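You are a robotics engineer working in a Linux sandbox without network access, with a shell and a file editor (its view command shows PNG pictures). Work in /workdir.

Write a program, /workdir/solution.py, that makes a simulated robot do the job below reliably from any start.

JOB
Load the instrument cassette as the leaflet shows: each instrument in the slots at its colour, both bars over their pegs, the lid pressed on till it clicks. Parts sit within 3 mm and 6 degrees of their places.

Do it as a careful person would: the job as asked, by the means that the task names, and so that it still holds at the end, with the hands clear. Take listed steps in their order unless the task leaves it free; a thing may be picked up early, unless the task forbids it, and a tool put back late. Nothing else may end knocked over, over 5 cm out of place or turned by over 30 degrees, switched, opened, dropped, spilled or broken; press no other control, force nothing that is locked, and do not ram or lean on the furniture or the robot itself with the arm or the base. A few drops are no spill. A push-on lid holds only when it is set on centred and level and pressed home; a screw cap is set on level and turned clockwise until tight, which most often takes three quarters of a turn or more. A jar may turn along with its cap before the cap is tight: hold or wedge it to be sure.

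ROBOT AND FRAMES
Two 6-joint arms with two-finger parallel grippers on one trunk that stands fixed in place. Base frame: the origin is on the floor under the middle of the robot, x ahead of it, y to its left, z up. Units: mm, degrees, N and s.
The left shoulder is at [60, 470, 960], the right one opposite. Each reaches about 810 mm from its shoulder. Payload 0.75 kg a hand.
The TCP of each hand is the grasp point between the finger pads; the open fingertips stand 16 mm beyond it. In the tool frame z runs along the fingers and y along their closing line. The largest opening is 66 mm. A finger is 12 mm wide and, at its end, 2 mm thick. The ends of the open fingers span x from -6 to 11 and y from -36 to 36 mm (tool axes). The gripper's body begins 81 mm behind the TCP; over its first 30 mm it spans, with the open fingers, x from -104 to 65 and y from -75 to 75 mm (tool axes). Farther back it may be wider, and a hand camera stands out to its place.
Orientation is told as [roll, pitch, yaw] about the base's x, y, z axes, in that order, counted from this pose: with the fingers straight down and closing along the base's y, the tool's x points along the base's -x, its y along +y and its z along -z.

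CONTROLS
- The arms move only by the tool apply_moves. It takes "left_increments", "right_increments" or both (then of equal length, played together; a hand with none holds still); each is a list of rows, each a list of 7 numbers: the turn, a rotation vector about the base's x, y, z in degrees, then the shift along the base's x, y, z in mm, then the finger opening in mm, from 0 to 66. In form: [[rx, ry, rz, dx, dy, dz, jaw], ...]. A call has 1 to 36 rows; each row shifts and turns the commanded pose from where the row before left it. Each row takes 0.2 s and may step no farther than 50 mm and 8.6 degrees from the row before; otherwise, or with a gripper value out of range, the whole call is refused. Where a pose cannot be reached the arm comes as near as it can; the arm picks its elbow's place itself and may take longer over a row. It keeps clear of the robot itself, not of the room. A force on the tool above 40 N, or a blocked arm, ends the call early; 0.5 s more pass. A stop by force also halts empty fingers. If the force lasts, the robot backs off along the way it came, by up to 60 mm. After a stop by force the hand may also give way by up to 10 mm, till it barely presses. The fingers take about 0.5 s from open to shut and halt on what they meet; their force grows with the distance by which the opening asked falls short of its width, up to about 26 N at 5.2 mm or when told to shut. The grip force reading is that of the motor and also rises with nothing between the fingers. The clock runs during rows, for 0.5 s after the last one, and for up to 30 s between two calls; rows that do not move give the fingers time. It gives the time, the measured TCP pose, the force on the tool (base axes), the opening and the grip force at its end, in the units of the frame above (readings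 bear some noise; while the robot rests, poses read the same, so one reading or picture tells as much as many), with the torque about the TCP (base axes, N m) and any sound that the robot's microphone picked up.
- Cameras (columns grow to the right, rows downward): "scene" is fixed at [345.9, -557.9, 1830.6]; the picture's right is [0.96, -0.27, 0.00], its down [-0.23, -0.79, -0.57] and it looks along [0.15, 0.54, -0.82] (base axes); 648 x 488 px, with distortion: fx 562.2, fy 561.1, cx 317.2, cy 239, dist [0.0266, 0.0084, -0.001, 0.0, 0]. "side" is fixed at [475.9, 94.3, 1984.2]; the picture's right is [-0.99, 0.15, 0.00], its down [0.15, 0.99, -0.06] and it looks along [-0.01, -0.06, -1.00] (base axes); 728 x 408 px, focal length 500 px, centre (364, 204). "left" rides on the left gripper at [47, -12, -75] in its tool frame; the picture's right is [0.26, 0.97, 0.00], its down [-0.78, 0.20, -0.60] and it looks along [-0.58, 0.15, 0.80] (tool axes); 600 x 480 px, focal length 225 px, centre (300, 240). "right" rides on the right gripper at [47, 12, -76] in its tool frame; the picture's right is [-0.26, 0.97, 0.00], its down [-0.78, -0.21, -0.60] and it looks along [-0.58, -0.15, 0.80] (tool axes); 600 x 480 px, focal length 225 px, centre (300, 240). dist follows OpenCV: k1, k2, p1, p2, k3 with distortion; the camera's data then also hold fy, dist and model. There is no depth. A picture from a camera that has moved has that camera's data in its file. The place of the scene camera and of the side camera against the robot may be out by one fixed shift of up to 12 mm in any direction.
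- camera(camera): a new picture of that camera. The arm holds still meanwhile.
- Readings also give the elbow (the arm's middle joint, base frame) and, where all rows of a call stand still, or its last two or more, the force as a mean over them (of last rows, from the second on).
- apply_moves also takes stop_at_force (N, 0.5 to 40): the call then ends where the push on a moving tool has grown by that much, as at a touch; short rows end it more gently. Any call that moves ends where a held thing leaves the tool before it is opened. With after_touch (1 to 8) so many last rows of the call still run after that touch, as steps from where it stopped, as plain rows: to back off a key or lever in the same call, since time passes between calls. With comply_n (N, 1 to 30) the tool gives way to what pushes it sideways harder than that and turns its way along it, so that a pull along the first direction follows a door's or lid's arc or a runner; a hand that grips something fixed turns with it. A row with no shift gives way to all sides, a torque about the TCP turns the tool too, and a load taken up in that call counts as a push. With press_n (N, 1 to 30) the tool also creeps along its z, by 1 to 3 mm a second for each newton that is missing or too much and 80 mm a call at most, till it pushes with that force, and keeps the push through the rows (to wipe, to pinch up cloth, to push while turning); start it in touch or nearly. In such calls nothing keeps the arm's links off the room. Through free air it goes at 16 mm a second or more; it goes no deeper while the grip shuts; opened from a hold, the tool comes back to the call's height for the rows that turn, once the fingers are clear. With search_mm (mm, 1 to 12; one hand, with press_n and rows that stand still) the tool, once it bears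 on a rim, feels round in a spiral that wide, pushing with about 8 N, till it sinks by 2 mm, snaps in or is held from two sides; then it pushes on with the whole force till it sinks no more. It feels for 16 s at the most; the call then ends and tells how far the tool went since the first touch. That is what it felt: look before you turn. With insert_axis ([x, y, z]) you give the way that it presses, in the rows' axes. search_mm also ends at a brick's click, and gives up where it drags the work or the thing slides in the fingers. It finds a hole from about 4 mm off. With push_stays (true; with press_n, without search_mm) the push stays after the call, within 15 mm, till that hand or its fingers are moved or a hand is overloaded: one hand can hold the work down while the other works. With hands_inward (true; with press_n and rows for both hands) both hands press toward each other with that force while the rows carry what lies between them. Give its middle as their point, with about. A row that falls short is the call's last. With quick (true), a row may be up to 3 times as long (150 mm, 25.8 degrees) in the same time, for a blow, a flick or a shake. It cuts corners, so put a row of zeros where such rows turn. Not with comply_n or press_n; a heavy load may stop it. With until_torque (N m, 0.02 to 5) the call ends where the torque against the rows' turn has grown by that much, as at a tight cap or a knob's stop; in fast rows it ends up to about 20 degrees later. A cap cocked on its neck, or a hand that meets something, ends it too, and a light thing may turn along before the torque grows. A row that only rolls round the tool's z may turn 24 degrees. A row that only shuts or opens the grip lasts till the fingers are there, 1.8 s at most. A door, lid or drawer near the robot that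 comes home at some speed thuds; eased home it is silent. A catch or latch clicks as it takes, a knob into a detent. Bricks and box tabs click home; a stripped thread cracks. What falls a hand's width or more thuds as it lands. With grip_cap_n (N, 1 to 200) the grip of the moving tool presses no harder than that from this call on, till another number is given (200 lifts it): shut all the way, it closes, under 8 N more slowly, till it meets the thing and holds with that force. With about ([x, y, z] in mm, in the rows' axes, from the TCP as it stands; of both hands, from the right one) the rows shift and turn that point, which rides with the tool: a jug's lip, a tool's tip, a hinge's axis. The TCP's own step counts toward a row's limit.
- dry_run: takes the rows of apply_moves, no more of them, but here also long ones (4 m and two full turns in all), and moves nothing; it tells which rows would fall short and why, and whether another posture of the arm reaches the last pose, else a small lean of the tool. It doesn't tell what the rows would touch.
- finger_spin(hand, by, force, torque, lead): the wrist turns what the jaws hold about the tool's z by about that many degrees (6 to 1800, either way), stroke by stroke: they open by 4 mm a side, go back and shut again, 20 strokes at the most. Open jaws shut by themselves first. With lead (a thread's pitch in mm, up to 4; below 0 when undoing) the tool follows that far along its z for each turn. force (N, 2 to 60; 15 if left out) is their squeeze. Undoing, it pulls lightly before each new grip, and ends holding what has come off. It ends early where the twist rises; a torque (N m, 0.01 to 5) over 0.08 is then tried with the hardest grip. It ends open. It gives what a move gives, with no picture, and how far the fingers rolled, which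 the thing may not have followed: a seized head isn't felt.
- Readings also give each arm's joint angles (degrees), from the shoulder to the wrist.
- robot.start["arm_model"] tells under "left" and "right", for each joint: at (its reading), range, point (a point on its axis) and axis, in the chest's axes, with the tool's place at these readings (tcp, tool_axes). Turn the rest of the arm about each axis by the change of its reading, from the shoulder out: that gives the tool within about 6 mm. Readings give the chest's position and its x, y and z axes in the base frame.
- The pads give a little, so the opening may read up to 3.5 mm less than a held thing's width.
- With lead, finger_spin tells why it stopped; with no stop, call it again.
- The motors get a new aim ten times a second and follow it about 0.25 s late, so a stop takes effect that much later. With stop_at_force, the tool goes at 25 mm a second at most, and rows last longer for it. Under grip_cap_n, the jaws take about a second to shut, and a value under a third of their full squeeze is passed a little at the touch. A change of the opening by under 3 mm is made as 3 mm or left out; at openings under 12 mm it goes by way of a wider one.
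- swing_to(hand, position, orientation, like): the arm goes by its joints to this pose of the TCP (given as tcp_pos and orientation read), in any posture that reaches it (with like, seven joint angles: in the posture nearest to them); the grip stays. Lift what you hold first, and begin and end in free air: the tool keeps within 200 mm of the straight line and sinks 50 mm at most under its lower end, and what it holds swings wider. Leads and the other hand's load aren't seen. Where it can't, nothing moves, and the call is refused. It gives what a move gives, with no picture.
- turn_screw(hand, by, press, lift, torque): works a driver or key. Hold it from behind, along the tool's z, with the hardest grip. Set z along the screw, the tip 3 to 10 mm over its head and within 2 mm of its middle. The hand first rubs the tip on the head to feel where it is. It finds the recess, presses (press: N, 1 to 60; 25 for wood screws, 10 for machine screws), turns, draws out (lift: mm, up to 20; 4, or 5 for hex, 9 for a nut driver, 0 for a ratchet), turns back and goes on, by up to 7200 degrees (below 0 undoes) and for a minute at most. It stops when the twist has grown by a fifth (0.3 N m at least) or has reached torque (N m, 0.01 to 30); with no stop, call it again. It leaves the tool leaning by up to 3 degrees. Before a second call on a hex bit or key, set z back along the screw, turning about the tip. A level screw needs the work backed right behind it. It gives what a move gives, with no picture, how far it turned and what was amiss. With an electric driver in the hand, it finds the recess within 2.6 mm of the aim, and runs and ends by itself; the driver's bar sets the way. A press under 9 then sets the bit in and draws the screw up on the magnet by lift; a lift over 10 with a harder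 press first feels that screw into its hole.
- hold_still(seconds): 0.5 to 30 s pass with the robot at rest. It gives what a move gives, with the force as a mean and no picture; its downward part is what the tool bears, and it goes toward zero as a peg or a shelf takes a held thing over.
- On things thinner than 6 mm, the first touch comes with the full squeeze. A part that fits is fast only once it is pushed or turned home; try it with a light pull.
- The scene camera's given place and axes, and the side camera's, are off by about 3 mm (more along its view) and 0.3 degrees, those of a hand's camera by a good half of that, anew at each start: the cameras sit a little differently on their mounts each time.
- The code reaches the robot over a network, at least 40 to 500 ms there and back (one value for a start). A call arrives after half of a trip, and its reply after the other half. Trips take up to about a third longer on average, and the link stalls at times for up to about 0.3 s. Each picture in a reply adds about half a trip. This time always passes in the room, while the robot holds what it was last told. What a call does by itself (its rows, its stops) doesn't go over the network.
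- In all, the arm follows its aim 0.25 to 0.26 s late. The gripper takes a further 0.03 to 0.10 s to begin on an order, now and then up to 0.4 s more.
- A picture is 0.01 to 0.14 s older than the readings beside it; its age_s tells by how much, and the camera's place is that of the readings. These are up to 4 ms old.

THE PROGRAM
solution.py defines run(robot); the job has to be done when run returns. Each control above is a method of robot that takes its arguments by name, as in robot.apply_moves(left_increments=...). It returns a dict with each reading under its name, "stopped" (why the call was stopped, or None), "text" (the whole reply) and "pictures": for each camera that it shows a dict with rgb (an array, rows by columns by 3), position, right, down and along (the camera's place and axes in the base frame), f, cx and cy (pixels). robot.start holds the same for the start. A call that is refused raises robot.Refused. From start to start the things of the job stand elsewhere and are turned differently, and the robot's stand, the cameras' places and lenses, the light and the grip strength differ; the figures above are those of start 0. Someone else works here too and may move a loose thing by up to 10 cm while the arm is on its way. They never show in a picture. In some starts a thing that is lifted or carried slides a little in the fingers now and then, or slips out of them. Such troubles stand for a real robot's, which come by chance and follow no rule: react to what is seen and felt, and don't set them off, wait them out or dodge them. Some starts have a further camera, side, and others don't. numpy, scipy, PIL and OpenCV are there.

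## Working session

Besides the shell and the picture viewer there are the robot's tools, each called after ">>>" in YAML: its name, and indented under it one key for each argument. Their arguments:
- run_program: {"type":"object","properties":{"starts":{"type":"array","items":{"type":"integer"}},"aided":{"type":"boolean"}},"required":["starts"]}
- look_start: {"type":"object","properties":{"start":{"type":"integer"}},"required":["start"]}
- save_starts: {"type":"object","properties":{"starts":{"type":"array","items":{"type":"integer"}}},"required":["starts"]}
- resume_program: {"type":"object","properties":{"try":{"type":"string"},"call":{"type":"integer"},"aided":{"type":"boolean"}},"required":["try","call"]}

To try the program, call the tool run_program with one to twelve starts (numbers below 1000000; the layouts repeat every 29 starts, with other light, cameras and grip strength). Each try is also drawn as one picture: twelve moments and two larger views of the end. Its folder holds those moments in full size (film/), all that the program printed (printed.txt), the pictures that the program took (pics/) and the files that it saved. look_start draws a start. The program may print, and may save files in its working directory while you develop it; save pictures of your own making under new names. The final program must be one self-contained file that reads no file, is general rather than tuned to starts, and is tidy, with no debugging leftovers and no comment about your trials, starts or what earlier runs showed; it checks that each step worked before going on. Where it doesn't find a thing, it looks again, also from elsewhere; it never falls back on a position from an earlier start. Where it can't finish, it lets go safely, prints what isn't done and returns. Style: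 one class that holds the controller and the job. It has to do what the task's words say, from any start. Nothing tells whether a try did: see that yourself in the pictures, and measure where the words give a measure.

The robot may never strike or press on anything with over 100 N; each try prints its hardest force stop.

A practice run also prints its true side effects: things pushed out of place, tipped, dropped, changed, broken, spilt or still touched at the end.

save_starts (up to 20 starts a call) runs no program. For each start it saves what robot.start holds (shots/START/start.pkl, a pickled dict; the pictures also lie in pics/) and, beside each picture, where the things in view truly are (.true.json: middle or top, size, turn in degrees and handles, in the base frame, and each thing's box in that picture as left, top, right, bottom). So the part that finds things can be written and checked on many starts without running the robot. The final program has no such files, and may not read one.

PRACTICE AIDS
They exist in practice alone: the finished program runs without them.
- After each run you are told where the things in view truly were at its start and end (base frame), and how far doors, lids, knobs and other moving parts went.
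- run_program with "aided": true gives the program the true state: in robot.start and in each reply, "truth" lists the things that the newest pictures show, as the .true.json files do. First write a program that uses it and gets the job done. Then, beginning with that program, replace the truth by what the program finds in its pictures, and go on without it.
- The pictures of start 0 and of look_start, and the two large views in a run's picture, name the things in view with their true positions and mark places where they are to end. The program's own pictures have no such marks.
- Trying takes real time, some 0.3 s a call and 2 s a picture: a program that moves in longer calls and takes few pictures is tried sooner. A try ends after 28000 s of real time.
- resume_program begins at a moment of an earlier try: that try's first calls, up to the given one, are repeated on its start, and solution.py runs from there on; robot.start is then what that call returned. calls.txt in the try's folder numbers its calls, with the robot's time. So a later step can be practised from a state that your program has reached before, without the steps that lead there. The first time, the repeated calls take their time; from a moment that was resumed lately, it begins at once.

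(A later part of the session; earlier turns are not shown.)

```bash
cd /workdir && cat runs/020_start17/printed.txt; grep -n "PLAN" runs/020_start17/log.txt; sed -n '/PLAN first bar/,$p' runs/020_start17/log.txt | cut -c1-230 | head -220
```

```text
ok gre 0.6 -0.9 c42 p5
ok red 0.7 -0.6 c72 p5
ok blu 0.2 -0.8 c100 p5
ok ora 0.1 -2.2 c125 p5
ok pur 0.6 -0.3 c156 p5
ok yel 0.6 -1.1 c181 p5
ok fir 1.7 0.6 c204 p15
second bar: the fingers didn't get down beside the second bar
ok sec 0.1 2.1 c296 p24
   !! 528 None | ['heard: snap']
ok lid 1.6 0.1 c497 p5
25: 42 PLAN green instrument left z [ 0.5   0.   -0.87] y [-0. -1. -0.] off 0.0 jaw 23.0 goal [ 0.  12.5 12.5  0.   0.   0. ] 0.1
44: 72 PLAN red instrument left z [ 0.5   0.   -0.87] y [-0. -1. -0.] off 0.0 jaw 23.0 goal [ 0.  37.5 12.5  0.   0.   0. ] 0.0
63:100 PLAN blue instrument left z [ 0.5   0.   -0.87] y [-0. -1. -0.] off 0.0 jaw 23.0 goal [ 0.  62.5 12.5  0.   0.   0. ] 0.1
82:125 PLAN orange instrument left z [ 0.5   0.   -0.87] y [-0. -1. -0.] off 0.0 jaw 23.0 goal [  0.  -62.5  12.5   0.    0.    0. ] 0.1
101:156 PLAN purple instrument left z [ 0.5   0.   -0.87] y [-0. -1. -0.] off 0.0 jaw 23.0 goal [  0.  -37.5  12.5   0.    0.    0. ] 0.1
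120:181 PLAN yellow instrument left z [ 0.5   0.   -0.87] y [-0. -1. -0.] off 0.0 jaw 23.0 goal [  0.  -12.5  12.5   0.    0.    0. ] 0.0
146:204 PLAN first bar left z [ 0.63  0.26 -0.74] y [ 0.14 -0.96 -0.22] off 20.0 jaw 29.2 goal [ 34.    0.   23.5   0.    0.  -90. ] 0.1
163:239 PLAN first bar left z [ 0.66  0.   -0.75] y [-0. -1. -0.] off 20.0 jaw 26.0 goal [ 34.    0.   23.5   0.    0.  -90. ] 0.1
180:267 PLAN first bar left z [ 0.66  0.   -0.75] y [-0. -1. -0.] off 20.0 jaw 26.0 goal [ 34.    0.   23.5   0.    0.  -90. ] 0.1
198:296 PLAN second bar left z [ 0.61  0.35 -0.71] y [ 0.13 -0.93 -0.34] off -66.0 jaw 30.2 goal [-34.    0.   23.5   0.    0.  -90. ] 0.7
208:316 PLAN second bar left z [ 0.62  0.36 -0.7 ] y [ 0.4  -0.91 -0.1 ] off -78.0 jaw 30.5 goal [ 42.4  42.4  37.5   0.    0.  -45. ] 3.1
225:353 PLAN second bar left z [ 0.5   0.   -0.87] y [-0. -1. -0.] off 20.0 jaw 26.0 goal [-34.    0.   23.5   0.    0.  -90. ] 0.1
262:448 PLAN second bar left z [ 0.5   0.   -0.87] y [-0. -1. -0.] off 20.0 jaw 26.0 goal [-34.    0.   23.5   0.    0.  -90. ] 0.1
287:497 PLAN lid right z [-0.71  0.   -0.71] y [ 0.  1. -0.] off 0.0 jaw 27.0 goal [  0.   0.  44.   0.   0. -90.] 0.1
204 PLAN first bar left z [ 0.63  0.26 -0.74] y [ 0.14 -0.96 -0.22] off 20.0 jaw 29.2 goal [ 34.    0.   23.5   0.    0.  -90. ] 0.1
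210     floor v44 l None None mount [-0.24  0.66 -0.39]
210    spot v44 first bar [145.2 192.4   6.8  -0.    0.  -90.2] ((300, 268, 300, 1.26), array([-1.22, -0.47]))
212     floor v45 l None None mount [-0.24  0.66 -0.39]
212    spot v45 first bar [145.4 195.    7.2   0.    2.1 -90.6] ((300, 236, 300, 0.45), array([-0.38, -2.52]))
218    settle True 5 [-1.4 -1.5 -1.8 -1.7 -1.5 -0.5] -> [ 0.6  0.3 -1.   0.4  0.4 -0.6] F [0.0, 0.4, 1.1]
220    lower -3.9 2 [-0.9  0.9 -4.1 -1.1  0.9 -3.6] F [-7.1, 1.0, -0.2]
221    jaw 0 13.0 33.7
224     floor v46 l (27, 49, 157, 12, 17) [-0.13 -0.26  0.06 -0.39  0.26 -0.15] mount [ 0.36  0.92 -0.19]
224    hand v46 True change [ 1.99 -0.58  0.51  0.    2.46  1.03] at [ 33.5   0.8  57.9   0.5  -2.6 -88.8] w 13.0 ((242, 157, 249, 0.66), array([ 2.52, -0.54,  0.76,  0.73,  2.97]))
227     floor v47 l (34, 46, 158, 16, 18) [-0.01  0.05 -0.49 -0.14  0.02 -0.06] mount [ 0.45  0.95 -0.14]
227    hand v47 True change [ 0.11 -0.12  0.04  0.   -0.   -0.02] at [ 32.7  -0.4  34.9   0.9   0.3 -90.1] w 13.0 ((244, 202, 248, 0.32), array([-0.48, -0.12,  0.07,  0.36, -0.39]))
228    settle True 1 [-1.8 -0.2 -1.4 -1.5 -0.2 -0.9] -> [-0.2  0.3 -2.2 -0.4  0.3 -2. ] F [5.0, -3.7, -0.2]
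231    lower 1.1 3 [-0.2 -0.5  1.4 -0.1 -0.5  0.8] F [-5.2, 2.4, 2.5]
232    jaw 20.0 19.8 0.1
239     floor v48 l (56, 127, 298, 33, 34) [ 0.1   0.15  0.45 -0.06  0.06  0.03] mount [ 0.09  0.88 -0.23]
239    spot v48 first bar [ 33.8  -0.5  26.6   0.   -0.  -89.7] ((167, 130, 167, 0.44), array([0.01, 0.04]))
239 PLAN first bar left z [ 0.66  0.   -0.75] y [-0. -1. -0.] off 20.0 jaw 26.0 goal [ 34.    0.   23.5   0.    0.  -90. ] 0.1
245     floor v49 l (41, 61, 195, 25, 25) [ 0.06  0.06 -0.45 -0.26  0.11 -0.06] mount [ 0.53  0.98 -0.08]
245    spot v49 first bar [ 33.9  -0.2  23.5   0.   -0.  -89.8] ((300, 229, 300, 0.55), array([0.6 , 0.16]))
247     floor v50 l (43, 55, 196, 24, 25) [-0.03 -0.21 -0.46 -0.12  0.03 -0.02] mount [ 0.63  1.04 -0.26]
247    spot v50 first bar [ 33.9  -0.3  23.5   0.    0.  -89.8] ((300, 216, 300, 0.38), array([0.34, 0.15]))
248    settle True 0 [ 0.5  0.3 -2.5  0.6  0.3 -2.5] -> [ 0.5  0.3 -2.5  0.6  0.3 -2.5] F [6.6, -3.9, -1.0]
250    lower -0.5 2 [-0.1 -0.  -0.4 -0.  -0.  -0.6] F [1.4, -0.2, 1.5]
251    jaw 0 12.7 32.8
254     floor v51 l (25, 44, 145, 11, 16) [-0.04 -0.02 -0.11 -0.09  0.01 -0.01] mount [ 0.52  1.   -0.27]
254    hand v51 True change [-0.32 -0.04 -0.   -0.   -0.    0.09] at [ 34.   -1.   56.3   0.2   0.4 -90.2] w 12.7 ((240, 181, 243, -0.31), array([-1.09, -0.04, -0.05, -0.09, -0.54]))
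257     floor v52 l (39, 47, 153, 17, 17) [-0.1   0.   -0.35 -0.12  0.07 -0.03] mount [ 0.53  1.01 -0.34]
257    hand v52 True change [ 0.51 -0.01  0.07 -0.   -0.    0.03] at [ 34.2  -0.6  36.3   1.2   0.5 -90.2] w 12.7 ((242, 195, 245, -0.09), array([-0.67, -0.02,  0.04,  0.02, -0.87]))
257    settle True 0 [-0.3 -0.4  0.3  0.1 -0.4  0.4] -> [-0.3 -0.4  0.3  0.1 -0.4  0.4] F [6.2, -3.9, -0.2]
259    lower 0.6 2 [-0.1 -0.4  0.8  0.  -0.4  0.4] F [-0.5, -0.8, 1.4]
260    jaw 19.7 19.8 0.0
267     floor v53 l (56, 125, 298, 33, 33) [ 0.06  0.25  0.32 -0.01  0.06 -0.  ] mount [ 0.33  1.01 -0.37]
267    spot v53 first bar [ 33.7  -0.4  26.1   0.    0.  -90.1] ((166, 125, 167, 0.46), array([ 0.01, -0.01]))
267 PLAN first bar left z [ 0.66  0.   -0.75] y [-0. -1. -0.] off 20.0 jaw 26.0 goal [ 34.    0.   23.5   0.    0.  -90. ] 0.1
273     floor v54 l (43, 61, 196, 25, 27) [-0.05 -0.23 -0.31 -0.16  0.02  0.  ] mount [ 0.57  1.06 -0.56]
273    spot v54 first bar [ 33.8  -0.   23.7   0.    0.  -90.1] ((300, 227, 300, 0.47), array([ 0.43, -0.1 ]))
275     floor v55 l (43, 54, 196, 24, 24) [ 0.1   0.28 -0.48 -0.08  0.02 -0.  ] mount [ 0.66  1.03 -0.39]
275    spot v55 first bar [ 33.9   0.1  23.6   0.    0.  -90.1] ((300, 220, 300, 0.37), array([0.45, 0.14]))
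279    settle True 3 [ 1.4  1.6 -0.4  1.1  1.6 -0.5] -> [-0.3  0.5  0.3 -0.4  0.5  0.1] F [5.3, -2.2, 0.2]
280    lower -2.1 1 [-2.6  1.  -2.  -2.5  1.  -2.2] F [-5.1, 3.9, 0.5]
281    jaw 0 13.0 33.0
284     floor v56 l (23, 45, 149, 11, 15) [-2.53  0.25 -0.27 -0.04  0.06 -0.2 ] mount [ 0.26  0.48 -0.69]
284    hand v56 True change [-0.57  0.42 -0.16 -0.   -0.   -0.02] at [ 33.6  -0.1  53.7   0.1   0.1 -89.9] w 12.7 ((240, 194, 245, -0.28), array([-1.83,  0.45, -0.22,  0.04, -0.83]))
287     floor v57 l (39, 44, 154, 17, 17) [-0.99  0.29 -0.16 -0.04  0.   -0.06] mount [-0.18  0.4   0.08]
287    hand v57 True change [-0.49  0.16 -0.23 -0.   -0.    0.04] at [ 34.5   0.1  37.3   1.    0.5 -90. ] w 12.7 ((238, 195, 243, -0.21), array([-0.92,  0.01, -1.39, -0.08, -1.04]))
287    settle True 0 [0.3 0.2 1.4 0.1 0.2 1.3] -> [0.3 0.2 1.4 0.1 0.2 1.3] F [6.6, -3.5, -0.5]
288    lower -1.4 1 [-1.5  0.8 -1.4 -1.2  0.8 -1.3] F [-4.2, 2.7, -0.2]
289    jaw 19.7 19.8 0.1
296     floor v58 l (57, 123, 295, 33, 33) [-1.98  0.49  0.56 -0.04  0.03 -0.18] mount [ 0.98  1.02 -0.49]
296    spot v58 first bar [ 32.6   0.8  24.1   0.    0.  -90. ] ((167, 125, 168, 0.52), array([0.01, 0.02]))
296 ok fir 1.7 0.6 c204 p15
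296 PLAN second bar left z [ 0.61  0.35 -0.71] y [ 0.13 -0.93 -0.34] off -66.0 jaw 30.2 goal [-34.    0.   23.5   0.    0.  -90. ] 0.7
302     floor v59 l (16, 54, 132, 9, 16) [-2.02  0.65 -1.12  0.09  0.11 -0.14] mount [-1.12  1.02  1.96]
302    spot v59 second bar [147.3  -6.7   8.3  -0.   -0.  -89.9] ((297, 285, 300, 0.6), array([-0.02,  0.55]))
304     floor v60 l (22, 33, 61, 2, 3) [-0.63 -0.27 -0.36 -0.1  -0.03 -0.03] mount [-1.72  0.92  2.79]
304    spot v60 second bar [147.5  -6.9   8.3   0.    0.  -89.9] ((228, 218, 229, 0.13), array([-0.  , -0.88]))
306    settle True 1 [-1.2  2.1 -0.3 -1.4  2.1 -0.3] -> [-0.5  0.3 -2.  -0.5  0.3 -2.3] F [-3.3, 1.0, 0.1]
308    lower 4.2 2 [1.6 0.9 4.6 1.5 0.9 3.8] F [-0.5, 3.0, 7.1]
309    jaw 37.1 36.9 0.0
316     floor v61 l (67, 140, 324, 36, 36) [-0.74  0.31  0.24  0.02  0.08 -0.12] mount [-1.95  1.03  3.08]
316    spot v61 second bar [149.4  -8.7   1.6  -0.   -0.  -89.9] ((269, 268, 300, 0.96), array([-0.15,  0.42]))
316 PLAN second bar left z [ 0.62  0.36 -0.7 ] y [ 0.4  -0.91 -0.1 ] off -78.0 jaw 30.5 goal [ 42.4  42.4  37.5   0.    0.  -45. ] 3.1
322     floor v62 l (29, 34, 129, 13, 17) [-0.87  0.05 -0.68 -0.02 -0.01 -0.07] mount [-1.49  0.91  2.45]
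322    spot v62 second bar [146.8  -8.3   6.4  -0.   -0.  -89.9] ((299, 280, 300, 1.42), array([-0.99,  0.84]))
324     floor v63 l (23, 31, 75, 5, 7) [-1.07 -0.78 -1.3  -0.32 -0.22  0.2 ] mount [-1.98  0.51  2.98]
324    spot v63 second bar [147.1  -8.5   6.7  -0.   -0.  -89.9] ((287, 271, 289, 1.38), array([-1.14,  0.33]))
326    settle True 1 [ 0.7  2.4 -0.7  0.3  2.4 -0.5] -> [0.  0.1 0.8 0.  0.1 0.5] F [7.8, -2.7, 0.2]
327    lower -1.3 1 [-0.   1.7 -1.1  0.   1.7 -1.4] F [-3.5, 3.2, 2.1]
328    jaw 0 13.3 32.7
331     floor v64 l (20, 60, 276, 26, 35) [-0.67  0.59  0.43 -0.08  0.01 -0.15] mount [-1.44  0.74  2.85]
331    hand v64 True change [6.84 2.99 0.   0.   0.   2.16] at [ 47.   43.3  52.5   0.1   0.3 -42.7] w 13.3 ((136, 114, 154, 0.68), array([6.53, 2.96, 0.  , 0.34, 1.01]))
334     floor v65 l (23, 63, 280, 27, 35) [-0.45  0.17  0.1   0.02 -0.01 -0.07] mount [-1.44  0.58  2.79]
334    hand v65 True change [-0.01 -0.03  0.    0.   -0.   -0.09] at [ 42.6  41.7  54.    0.8   1.3 -45.3] w 13.3 ((133, 108, 152, 0.6), array([ 0.02, -0.03,  0.  ,  0.15, -0.08]))
344    settle False 10 [-0.3 -0.9  1.8  0.2 -0.4  1.8] -> [ 0.3 -0.8  2.6  0.4 -0.7  1.4] F [3.1, -2.1, -0.7]
345    lower 0.1 1 [ 3.4  4.6  0.5  2.3  3.4 -0.3] F [-0.9, 2.0, 2.1]
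346    jaw 20.3 20.1 0.1
353     floor v66 l (46, 92, 277, 26, 29) [-1.94  0.21  0.27 -0.1   0.11  0.08] mount [0.1  0.77 0.29]
353    spot v66 second bar [ 44.5  48.8  39.4   0.   -0.  -45.6] ((276, 246, 300, 0.4), array([0.11, 1.05]))
353 PLAN second bar left z [ 0.5   0.   -0.87] y [-0. -1. -0.] off 20.0 jaw 26.0 goal [-34.    0.   23.5   0.    0.  -90. ] 0.1
359     floor v67 l (40, 56, 197, 20, 22) [-0.77 -0.05 -0.13 -0.1  -0.03  0.1 ] mount [0.04 0.19 0.58]
359    spot v67 second bar [ 44.8  48.7  38.9  -0.   -0.  -45.6] ((275, 234, 300, 0.29), array([-0.05,  0.92]))
361     floor v68 l (25, 42, 197, 20, 23) [-0.68 -0.12 -0.14 -0.04  0.02  0.07] mount [-0.02 -0.09  0.38]
361    spot v68 second bar [ 44.9  48.5  38.8  -0.   -0.  -45.6] ((277, 223, 300, 0.12), array([-0.02,  1.07]))
362    settle True 0 [ 0.2  0.8 -1.2  0.3  0.9 -1.1] -> [ 0.2  0.8 -1.2  0.3  0.9 -1.1] F [2.4, -2.7, -0.4]
364    lower -3.7 2 [-1.5  1.5 -3.9 -1.4  1.6 -3.4] F [-2.5, 2.2, 0.0]
365    jaw 0 13.0 33.1
368     floor v69 l (32, 67, 186, 10, 18) [ 0.07 -1.3   0.73 -0.18 -0.12  0.09] mount [-0.99  0.11  0.9 ]
368    hand v69 True change [-0.75  0.77 -0.89 -0.    0.    0.38] at [-30.9   4.3  58.2   0.2  -0.4 -88.7] w 13.0 ((252, 189, 256, 0.07), array([-0.66,  0.76, -0.94, -0.47,  0.06]))
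371     floor v70 l (35, 60, 179, 10, 17) [-0.16  0.01  0.1  -0.08  0.05  0.06] mount [-0.8   0.05  0.71]
371    hand v70 True change [ 0.73  0.07  0.02 -0.    0.   -0.14] at [-34.7  -2.3  36.8   0.9   0.7 -90.7] w 12.7 ((252, 200, 256, 0.11), array([ 0.76,  0.06,  0.  , -0.09,  0.03]))
381    settle False 10 [-2.  -2.1  0.8 -0.2 -2.1  0.7] -> [ 1.1 -0.3 -0.3  0.8 -0.3  0.3] F [2.9, -2.2, -1.5]
383    lower 6.8 2 [ 1.3 -2.1  7.9  1.9 -2.1  5.8] F [-3.8, 3.6, 8.9]
385     floor v71 l (41, 60, 179, 12, 17) [ 0.13 -0.24  0.13 -0.12 -0.04  0.1 ] mount [-0.87  0.08  0.83]
385    hand v71 True change [-2.06  0.24  1.34 -0.    0.   -0.57] at [-32.7   1.4  39.6   1.3   0.7 -90.8] w 12.7 ((246, 185, 249, -0.31), array([-0.54,  0.26,  0.98, -0.09,  1.09]))
395    settle False 10 [-0.2  1.6  3.6  2.   1.6  3.6] -> [ 0.7 -1.5  2.4  0.5 -1.6 -0.3] F [4.0, -4.5, -1.2]
397    lower 8.5 2 [ 2.9 -1.9 11.   2.5 -2.   6. ] F [-4.4, 4.2, 11.0]
399     floor v72 l (45, 54, 173, 14, 17) [-0.07 -0.36  0.23 -0.1   0.04  0.06] mount [-0.97  0.05  0.85]
399    hand v72 True change [-0.94  0.13  0.38 -0.    0.    0.  ] at [-31.5   0.4  39.2   1.5   0.6 -89.7] w 12.7 ((248, 184, 249, -0.36), array([ 0.74,  0.14,  0.  , -0.08,  1.22]))
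404    settle True 5 [2.5 2.3 3.1 1.7 2.3 3.3] -> [-0.   0.2  0.6 -0.5  0.1 -0.7] F [-1.7, 2.9, 0.8]
406    lower 9.1 2 [ 0.7 -0.4 11.3  0.9 -0.5  6.9] F [-5.7, 7.9, 13.0]
408     floor v73 l (45, 57, 175, 14, 17) [-0.08 -0.2   0.23 -0.06 -0.01  0.05] mount [-1.21 -0.    1.1 ]
408    hand v73 True change [ 0.33  0.04 -0.48 -0.    0.   -0.07] at [-31.4   0.7  38.3   1.4   1.2 -90. ] w 12.7 ((246, 184, 249, -0.36), array([ 1.01,  0.04, -0.63, -0.26,  0.5 ]))
411    settle True 3 [ 2.2 -0.8  3.   2.3 -0.8  1.6] -> [ 0.2  0.1 -1.2  0.4  0.1 -1.2] F [-0.4, 0.9, -0.3]
413    lower 3.8 2 [-0.1 -0.7  4.3  0.5 -0.7  3.3] F [-3.6, 5.5, 4.9]
415     floor v74 l (44, 55, 169, 14, 17) [ 0.57 -0.65  0.18 -0.1   0.02  0.22] mount [-1.48  0.29  1.49]
415    hand v74 True change [-0.68 -0.3  -0.55 -0.    0.    0.24] at [-31.3  -3.1  42.1   1.2   0.8 -89.8] w 12.7 ((245, 185, 252, -0.32), array([ 0.41, -0.27, -0.9 , -0.54,  0.8 ]))
425    settle False 10 [2.6 0.1 6.3 2.1 0.1 5.9] -> [0.3 0.8 1.8 0.4 0.8 2. ] F [-1.5, 1.3, 10.2]
426    lower 11.7 1 [ 1.6  0.3 13.1  0.9  0.2 10.3] F [-3.7, 5.7, 17.2]
428     floor v75 l (32, 64, 177, 9, 18) [ 0.34 -0.41  0.15 -0.07 -0.01  0.15] mount [-1.28  0.3   1.13]
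428    hand v75 True change [ 1.61  0.06 -0.42 -0.    0.   -0.51] at [-35.5  -0.9  33.6   0.7   0.8 -90.5] w 12.7 ((248, 199, 253, -0.12), array([ 2.51,  0.04, -0.64, -0.25,  0.66]))
437    settle True 9 [-2.6 -3.7 -2.2 -1.3 -3.7 -2.6] -> [-0.3 -0.3 -3.2 -0.  -0.3  0.8] F [0.6, -4.7, 0.9]
440    lower 3.2 3 [ 1.2 -2.5  2.   2.5 -2.5  4.5] F [-4.5, 0.0, 15.4]
441    jaw 19.7 20.5 2.6
448     floor v76 l (57, 124, 301, 26, 33) [-1.34 -0.16  0.61 -0.04  0.06  0.17] mount [-0.4   0.26  0.29]
448    spot v76 second bar [-30.4   0.5  28.7  -0.    0.  -92.8] ((169, 128, 171, 0.51), array([-0.01, -0.1 ]))
448 PLAN second bar left z [ 0.5   0.   -0.87] y [-0. -1. -0.] off 20.0 jaw 26.0 goal [-34.    0.   23.5   0.    0.  -90. ] 0.1
454     floor v77 l (43, 73, 208, 20, 23) [ 0.56 -0.38  0.15 -0.17  0.03  0.16] mount [-0.66  0.35  0.55]
454    spot v77 second bar [-29.6   0.8  28.1   0.   -2.7 -92.7] ((300, 220, 300, 0.4), array([-0.15,  3.04]))
456     floor v78 l (43, 69, 208, 22, 25) [ 0.25 -0.13  0.02 -0.06 -0.02  0.11] mount [-0.36  0.34 -0.12]
456    spot v78 second bar [-29.6   0.9  28.3  -0.   -2.7 -92.7] ((300, 216, 300, 0.27), array([-0.46,  2.88]))
458    settle True 1 [ 0.2  1.8 -2.4  0.4  1.8 -2.2] -> [-0.7  0.1 -2.4 -0.9  0.1 -2.5] F [-0.2, 0.2, 0.3]
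460    lower 0.2 2 [-1.5 -0.5  0.3 -1.7 -0.5  0. ] F [-2.0, 1.5, -0.1]
461    jaw 0 13.0 33.0
464     floor v79 l (25, 52, 168, 8, 17) [ 0.41 -0.07 -0.   -0.03 -0.01  0.05] mount [ 0.18  0.31 -1.34]
464    hand v79 True change [-0.54  0.66  1.39 -0.    0.    0.06] at [-34.8  -2.7  52.3  -0.2   0.2 -90.4] w 13.0 ((252, 178, 256, 0.12), array([1.1 , 0.64, 1.1 , 0.09, 1.29]))
467     floor v80 l (41, 57, 174, 14, 17) [-0.1   0.05  0.03  0.04  0.02  0.03] mount [-0.18  0.14 -1.  ]
467    hand v80 True change [ 0.3   0.21  0.01 -0.    0.    0.08] at [-32.   -0.1  38.8   1.1   0.7 -89.1] w 13.0 ((250, 186, 253, -0.05), array([ 1.56,  0.2 , -0.21,  0.33,  0.97]))
477    settle False 10 [3.  0.1 2.8 0.4 0.  2.8] -> [ 0.1 -0.8 -0.9 -0.2 -0.8 -1.3] F [-2.2, 2.6, 1.3]
478    lower 8.9 1 [ 1.5 -1.3  9.9  1.1 -1.3  7.8] F [-1.0, 0.6, 4.6]
480     floor v81 l (25, 60, 176, 9, 18) [ 0.09 -0.11 -0.1  -0.02  0.05  0.02] mount [-0.2   0.18 -0.96]
480    hand v81 True change [ 0.64 -0.1  -0.25  0.    0.    0.15] at [-34.7  -0.3  38.3   1.2   0.7 -90. ] w 12.7 ((253, 201, 256, 0.02), array([ 1.66, -0.13, -0.42,  0.28,  0.79]))
484    settle True 4 [-1.  -0.1  2.3 -1.1 -0.1  2.3] -> [-0.3  0.2 -1.9 -0.3  0.2 -1.1] F [-3.0, 2.5, -1.0]
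486    lower 0.1 2 [ 0.3 -0.  -0.2  0.7 -0.   0.5] F [-1.7, 1.2, -0.3]
487    jaw 19.7 19.8 0.1
494     floor v82 l (57, 125, 297, 27, 34) [-1.31 -0.11  0.39 -0.03  0.02  0.13] mount [ 0.88  0.38 -2.3 ]
494    spot v82 second bar [-34.1  -0.   25.6  -0.   -0.  -90.1] ((164, 104, 167, 0.68), array([-0.01,  0.11]))
494 ok sec 0.1 2.1 c296 p24
497     floor v83 l (78, 127, 293, 29, 31) [-0.5  -0.01  0.28 -0.08  0.06  0.11] mount [ 0.87  0.39 -2.39]
497    spot v83 first bar [ 34.    0.   24.8  -0.    0.  -89.9] ((297, 247, 300, -0.18), array([-0.36, -0.19]))
497    spot v83 second bar [-33.8  -0.   25.6  -0.   -0.  -90.1] ((203, 147, 205, -0.14), array([-0.  ,  0.34]))
497 PLAN lid right z [-0.71  0.   -0.71] y [ 0.  1. -0.] off 0.0 jaw 27.0 goal [  0.   0.  44.   0.   0. -90.] 0.1
504     floor v84 r None None mount [-0.87 -0.41  0.15]
504    spot v84 lid [  19.5 -221.4   12.    -0.1   -0.   -90.1] (23, 132, 146, 10, 10)
506     floor v85 r None None mount [-0.87 -0.41  0.15]
506    spot v85 lid [  19.2 -221.2   12.1   -0.1   -0.1  -90.1] (26, 136, 150, 10, 10)
507    settle True 0 [ 0.8  0.3 -0.1  0.7  0.3 -0.1] -> [ 0.8  0.3 -0.1  0.7  0.3 -0.1] F [0.4, 0.3, 1.3]
508    lower -2.9 1 [-1.  -0.1 -2.8 -1.2 -0.1 -3. ] F [-2.1, -0.7, 0.6]
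509    jaw 0 15.5 32.7
512    hand v86 True change [-0.08 -0.08 -2.46  0.04 -0.04 -0.08] at [  0.4  -0.6  66.5  -0.3  -0.1 -90.1] w 15.5 (25, 135, 153, 7, 8)
515    hand v87 True change [-0.   -0.   -0.01  0.01  0.   -0.  ] at [  0.4   0.3  66.4   1.4  -1.5 -89.9] w 15.5 (26, 136, 153, 7, 8)
522    settle True 7 [0.7 0.5 5.7 0.4 0.4 7. ] -> [-0.1 -0.4  1.4 -0.4 -0.4  0.2] F [5.5, 5.2, -2.4]
524    lower 0.8 2 [-1.4  0.4  1.3 -1.3  0.4  0.3] F [-3.2, -3.5, 0.8]
525     push [-3.8, -4.1, 7.7] [0.26, -0.14, -0.05] [ -1.    0.3  45.1   0.    0.4 -90.1] None
526     push [2.3, 1.3, 14.6] [0.13, -0.06, 0.02] [ -0.9   0.5  44.9   0.1   0.4 -90. ] None
527     push [-0.8, -0.5, 18.2] [0.28, -0.1, 0.05] [ -0.9   0.3  44.7   0.    0.4 -90.2] None
528    !! 528 None | ['heard: snap']
528     push [5.2, 3.3, 22.6] [0.02, -0.01, 0.06] [ -1.2   0.1  43.9  -0.1   0.5 -90.1] snap
529     push [2.3, 2.7, 22.3] [0.35, -0.14, -0.1] [ -1.1   0.   43.7  -0.    0.4 -90.2] None
530     push [-3.0, -4.9, 0.4] [0.15, -0.1, -0.07] [ -1.5  -0.2  44.2  -0.1   0.4 -90.2] None
531    jaw 22.5 22.6 0.0
535    spot v88 lid [ -1.6  -0.4  44.1   0.1   0.  -90.1] (17, 180, 207, 10, 10)
535 ok lid 1.6 0.1 c497 p5
```

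```bash
cd /workdir && for s in 13 23 24; do echo == $s; ls runs/020_start$s; cat runs/020_start$s/printed.txt 2>/dev/null| tail -5; tail -3 runs/020_start$s/calls.txt 2>/dev/null| cut -c1-200; done; du -sh runs; df -h /workdir | tail -1
```

```text
== 13
ck_117.pkl
ck_148.pkl
ck_42.pkl
ck_69.pkl
ck_89.pkl
log.txt
pics
printed.txt
solution.py
ok gre 2.0 -2.8 c42 p5
ok red 1.8 -3.0 c69 p5
ok blu 1.5 -3.5 c89 p5
ok ora 0.8 -2.7 c117 p5
== 23
calls.txt
ck_113.pkl
ck_46.pkl
ck_70.pkl
ck_92.pkl
film
film.png
log.txt
pics
printed.txt
solution.py
ok gre 1.3 -1.8 c46 p5
ok red 0.5 -1.2 c70 p5
ok blu 0.3 -1.4 c92 p5
128 250.7 s apply_moves
129 252.0 s apply_moves
130 253.7 s apply_moves
== 24
ck_123.pkl
ck_147.pkl
ck_42.pkl
ck_69.pkl
ck_95.pkl
log.txt
pics
printed.txt
solution.py
ok gre 0.1 -2.1 c42 p5
ok red 0.6 -1.5 c69 p5
ok blu 1.3 -2.8 c95 p5
ok ora 0.6 -1.3 c123 p5
1.1G	runs
/dev/vda        252G  2.8G   79G   4% /
```

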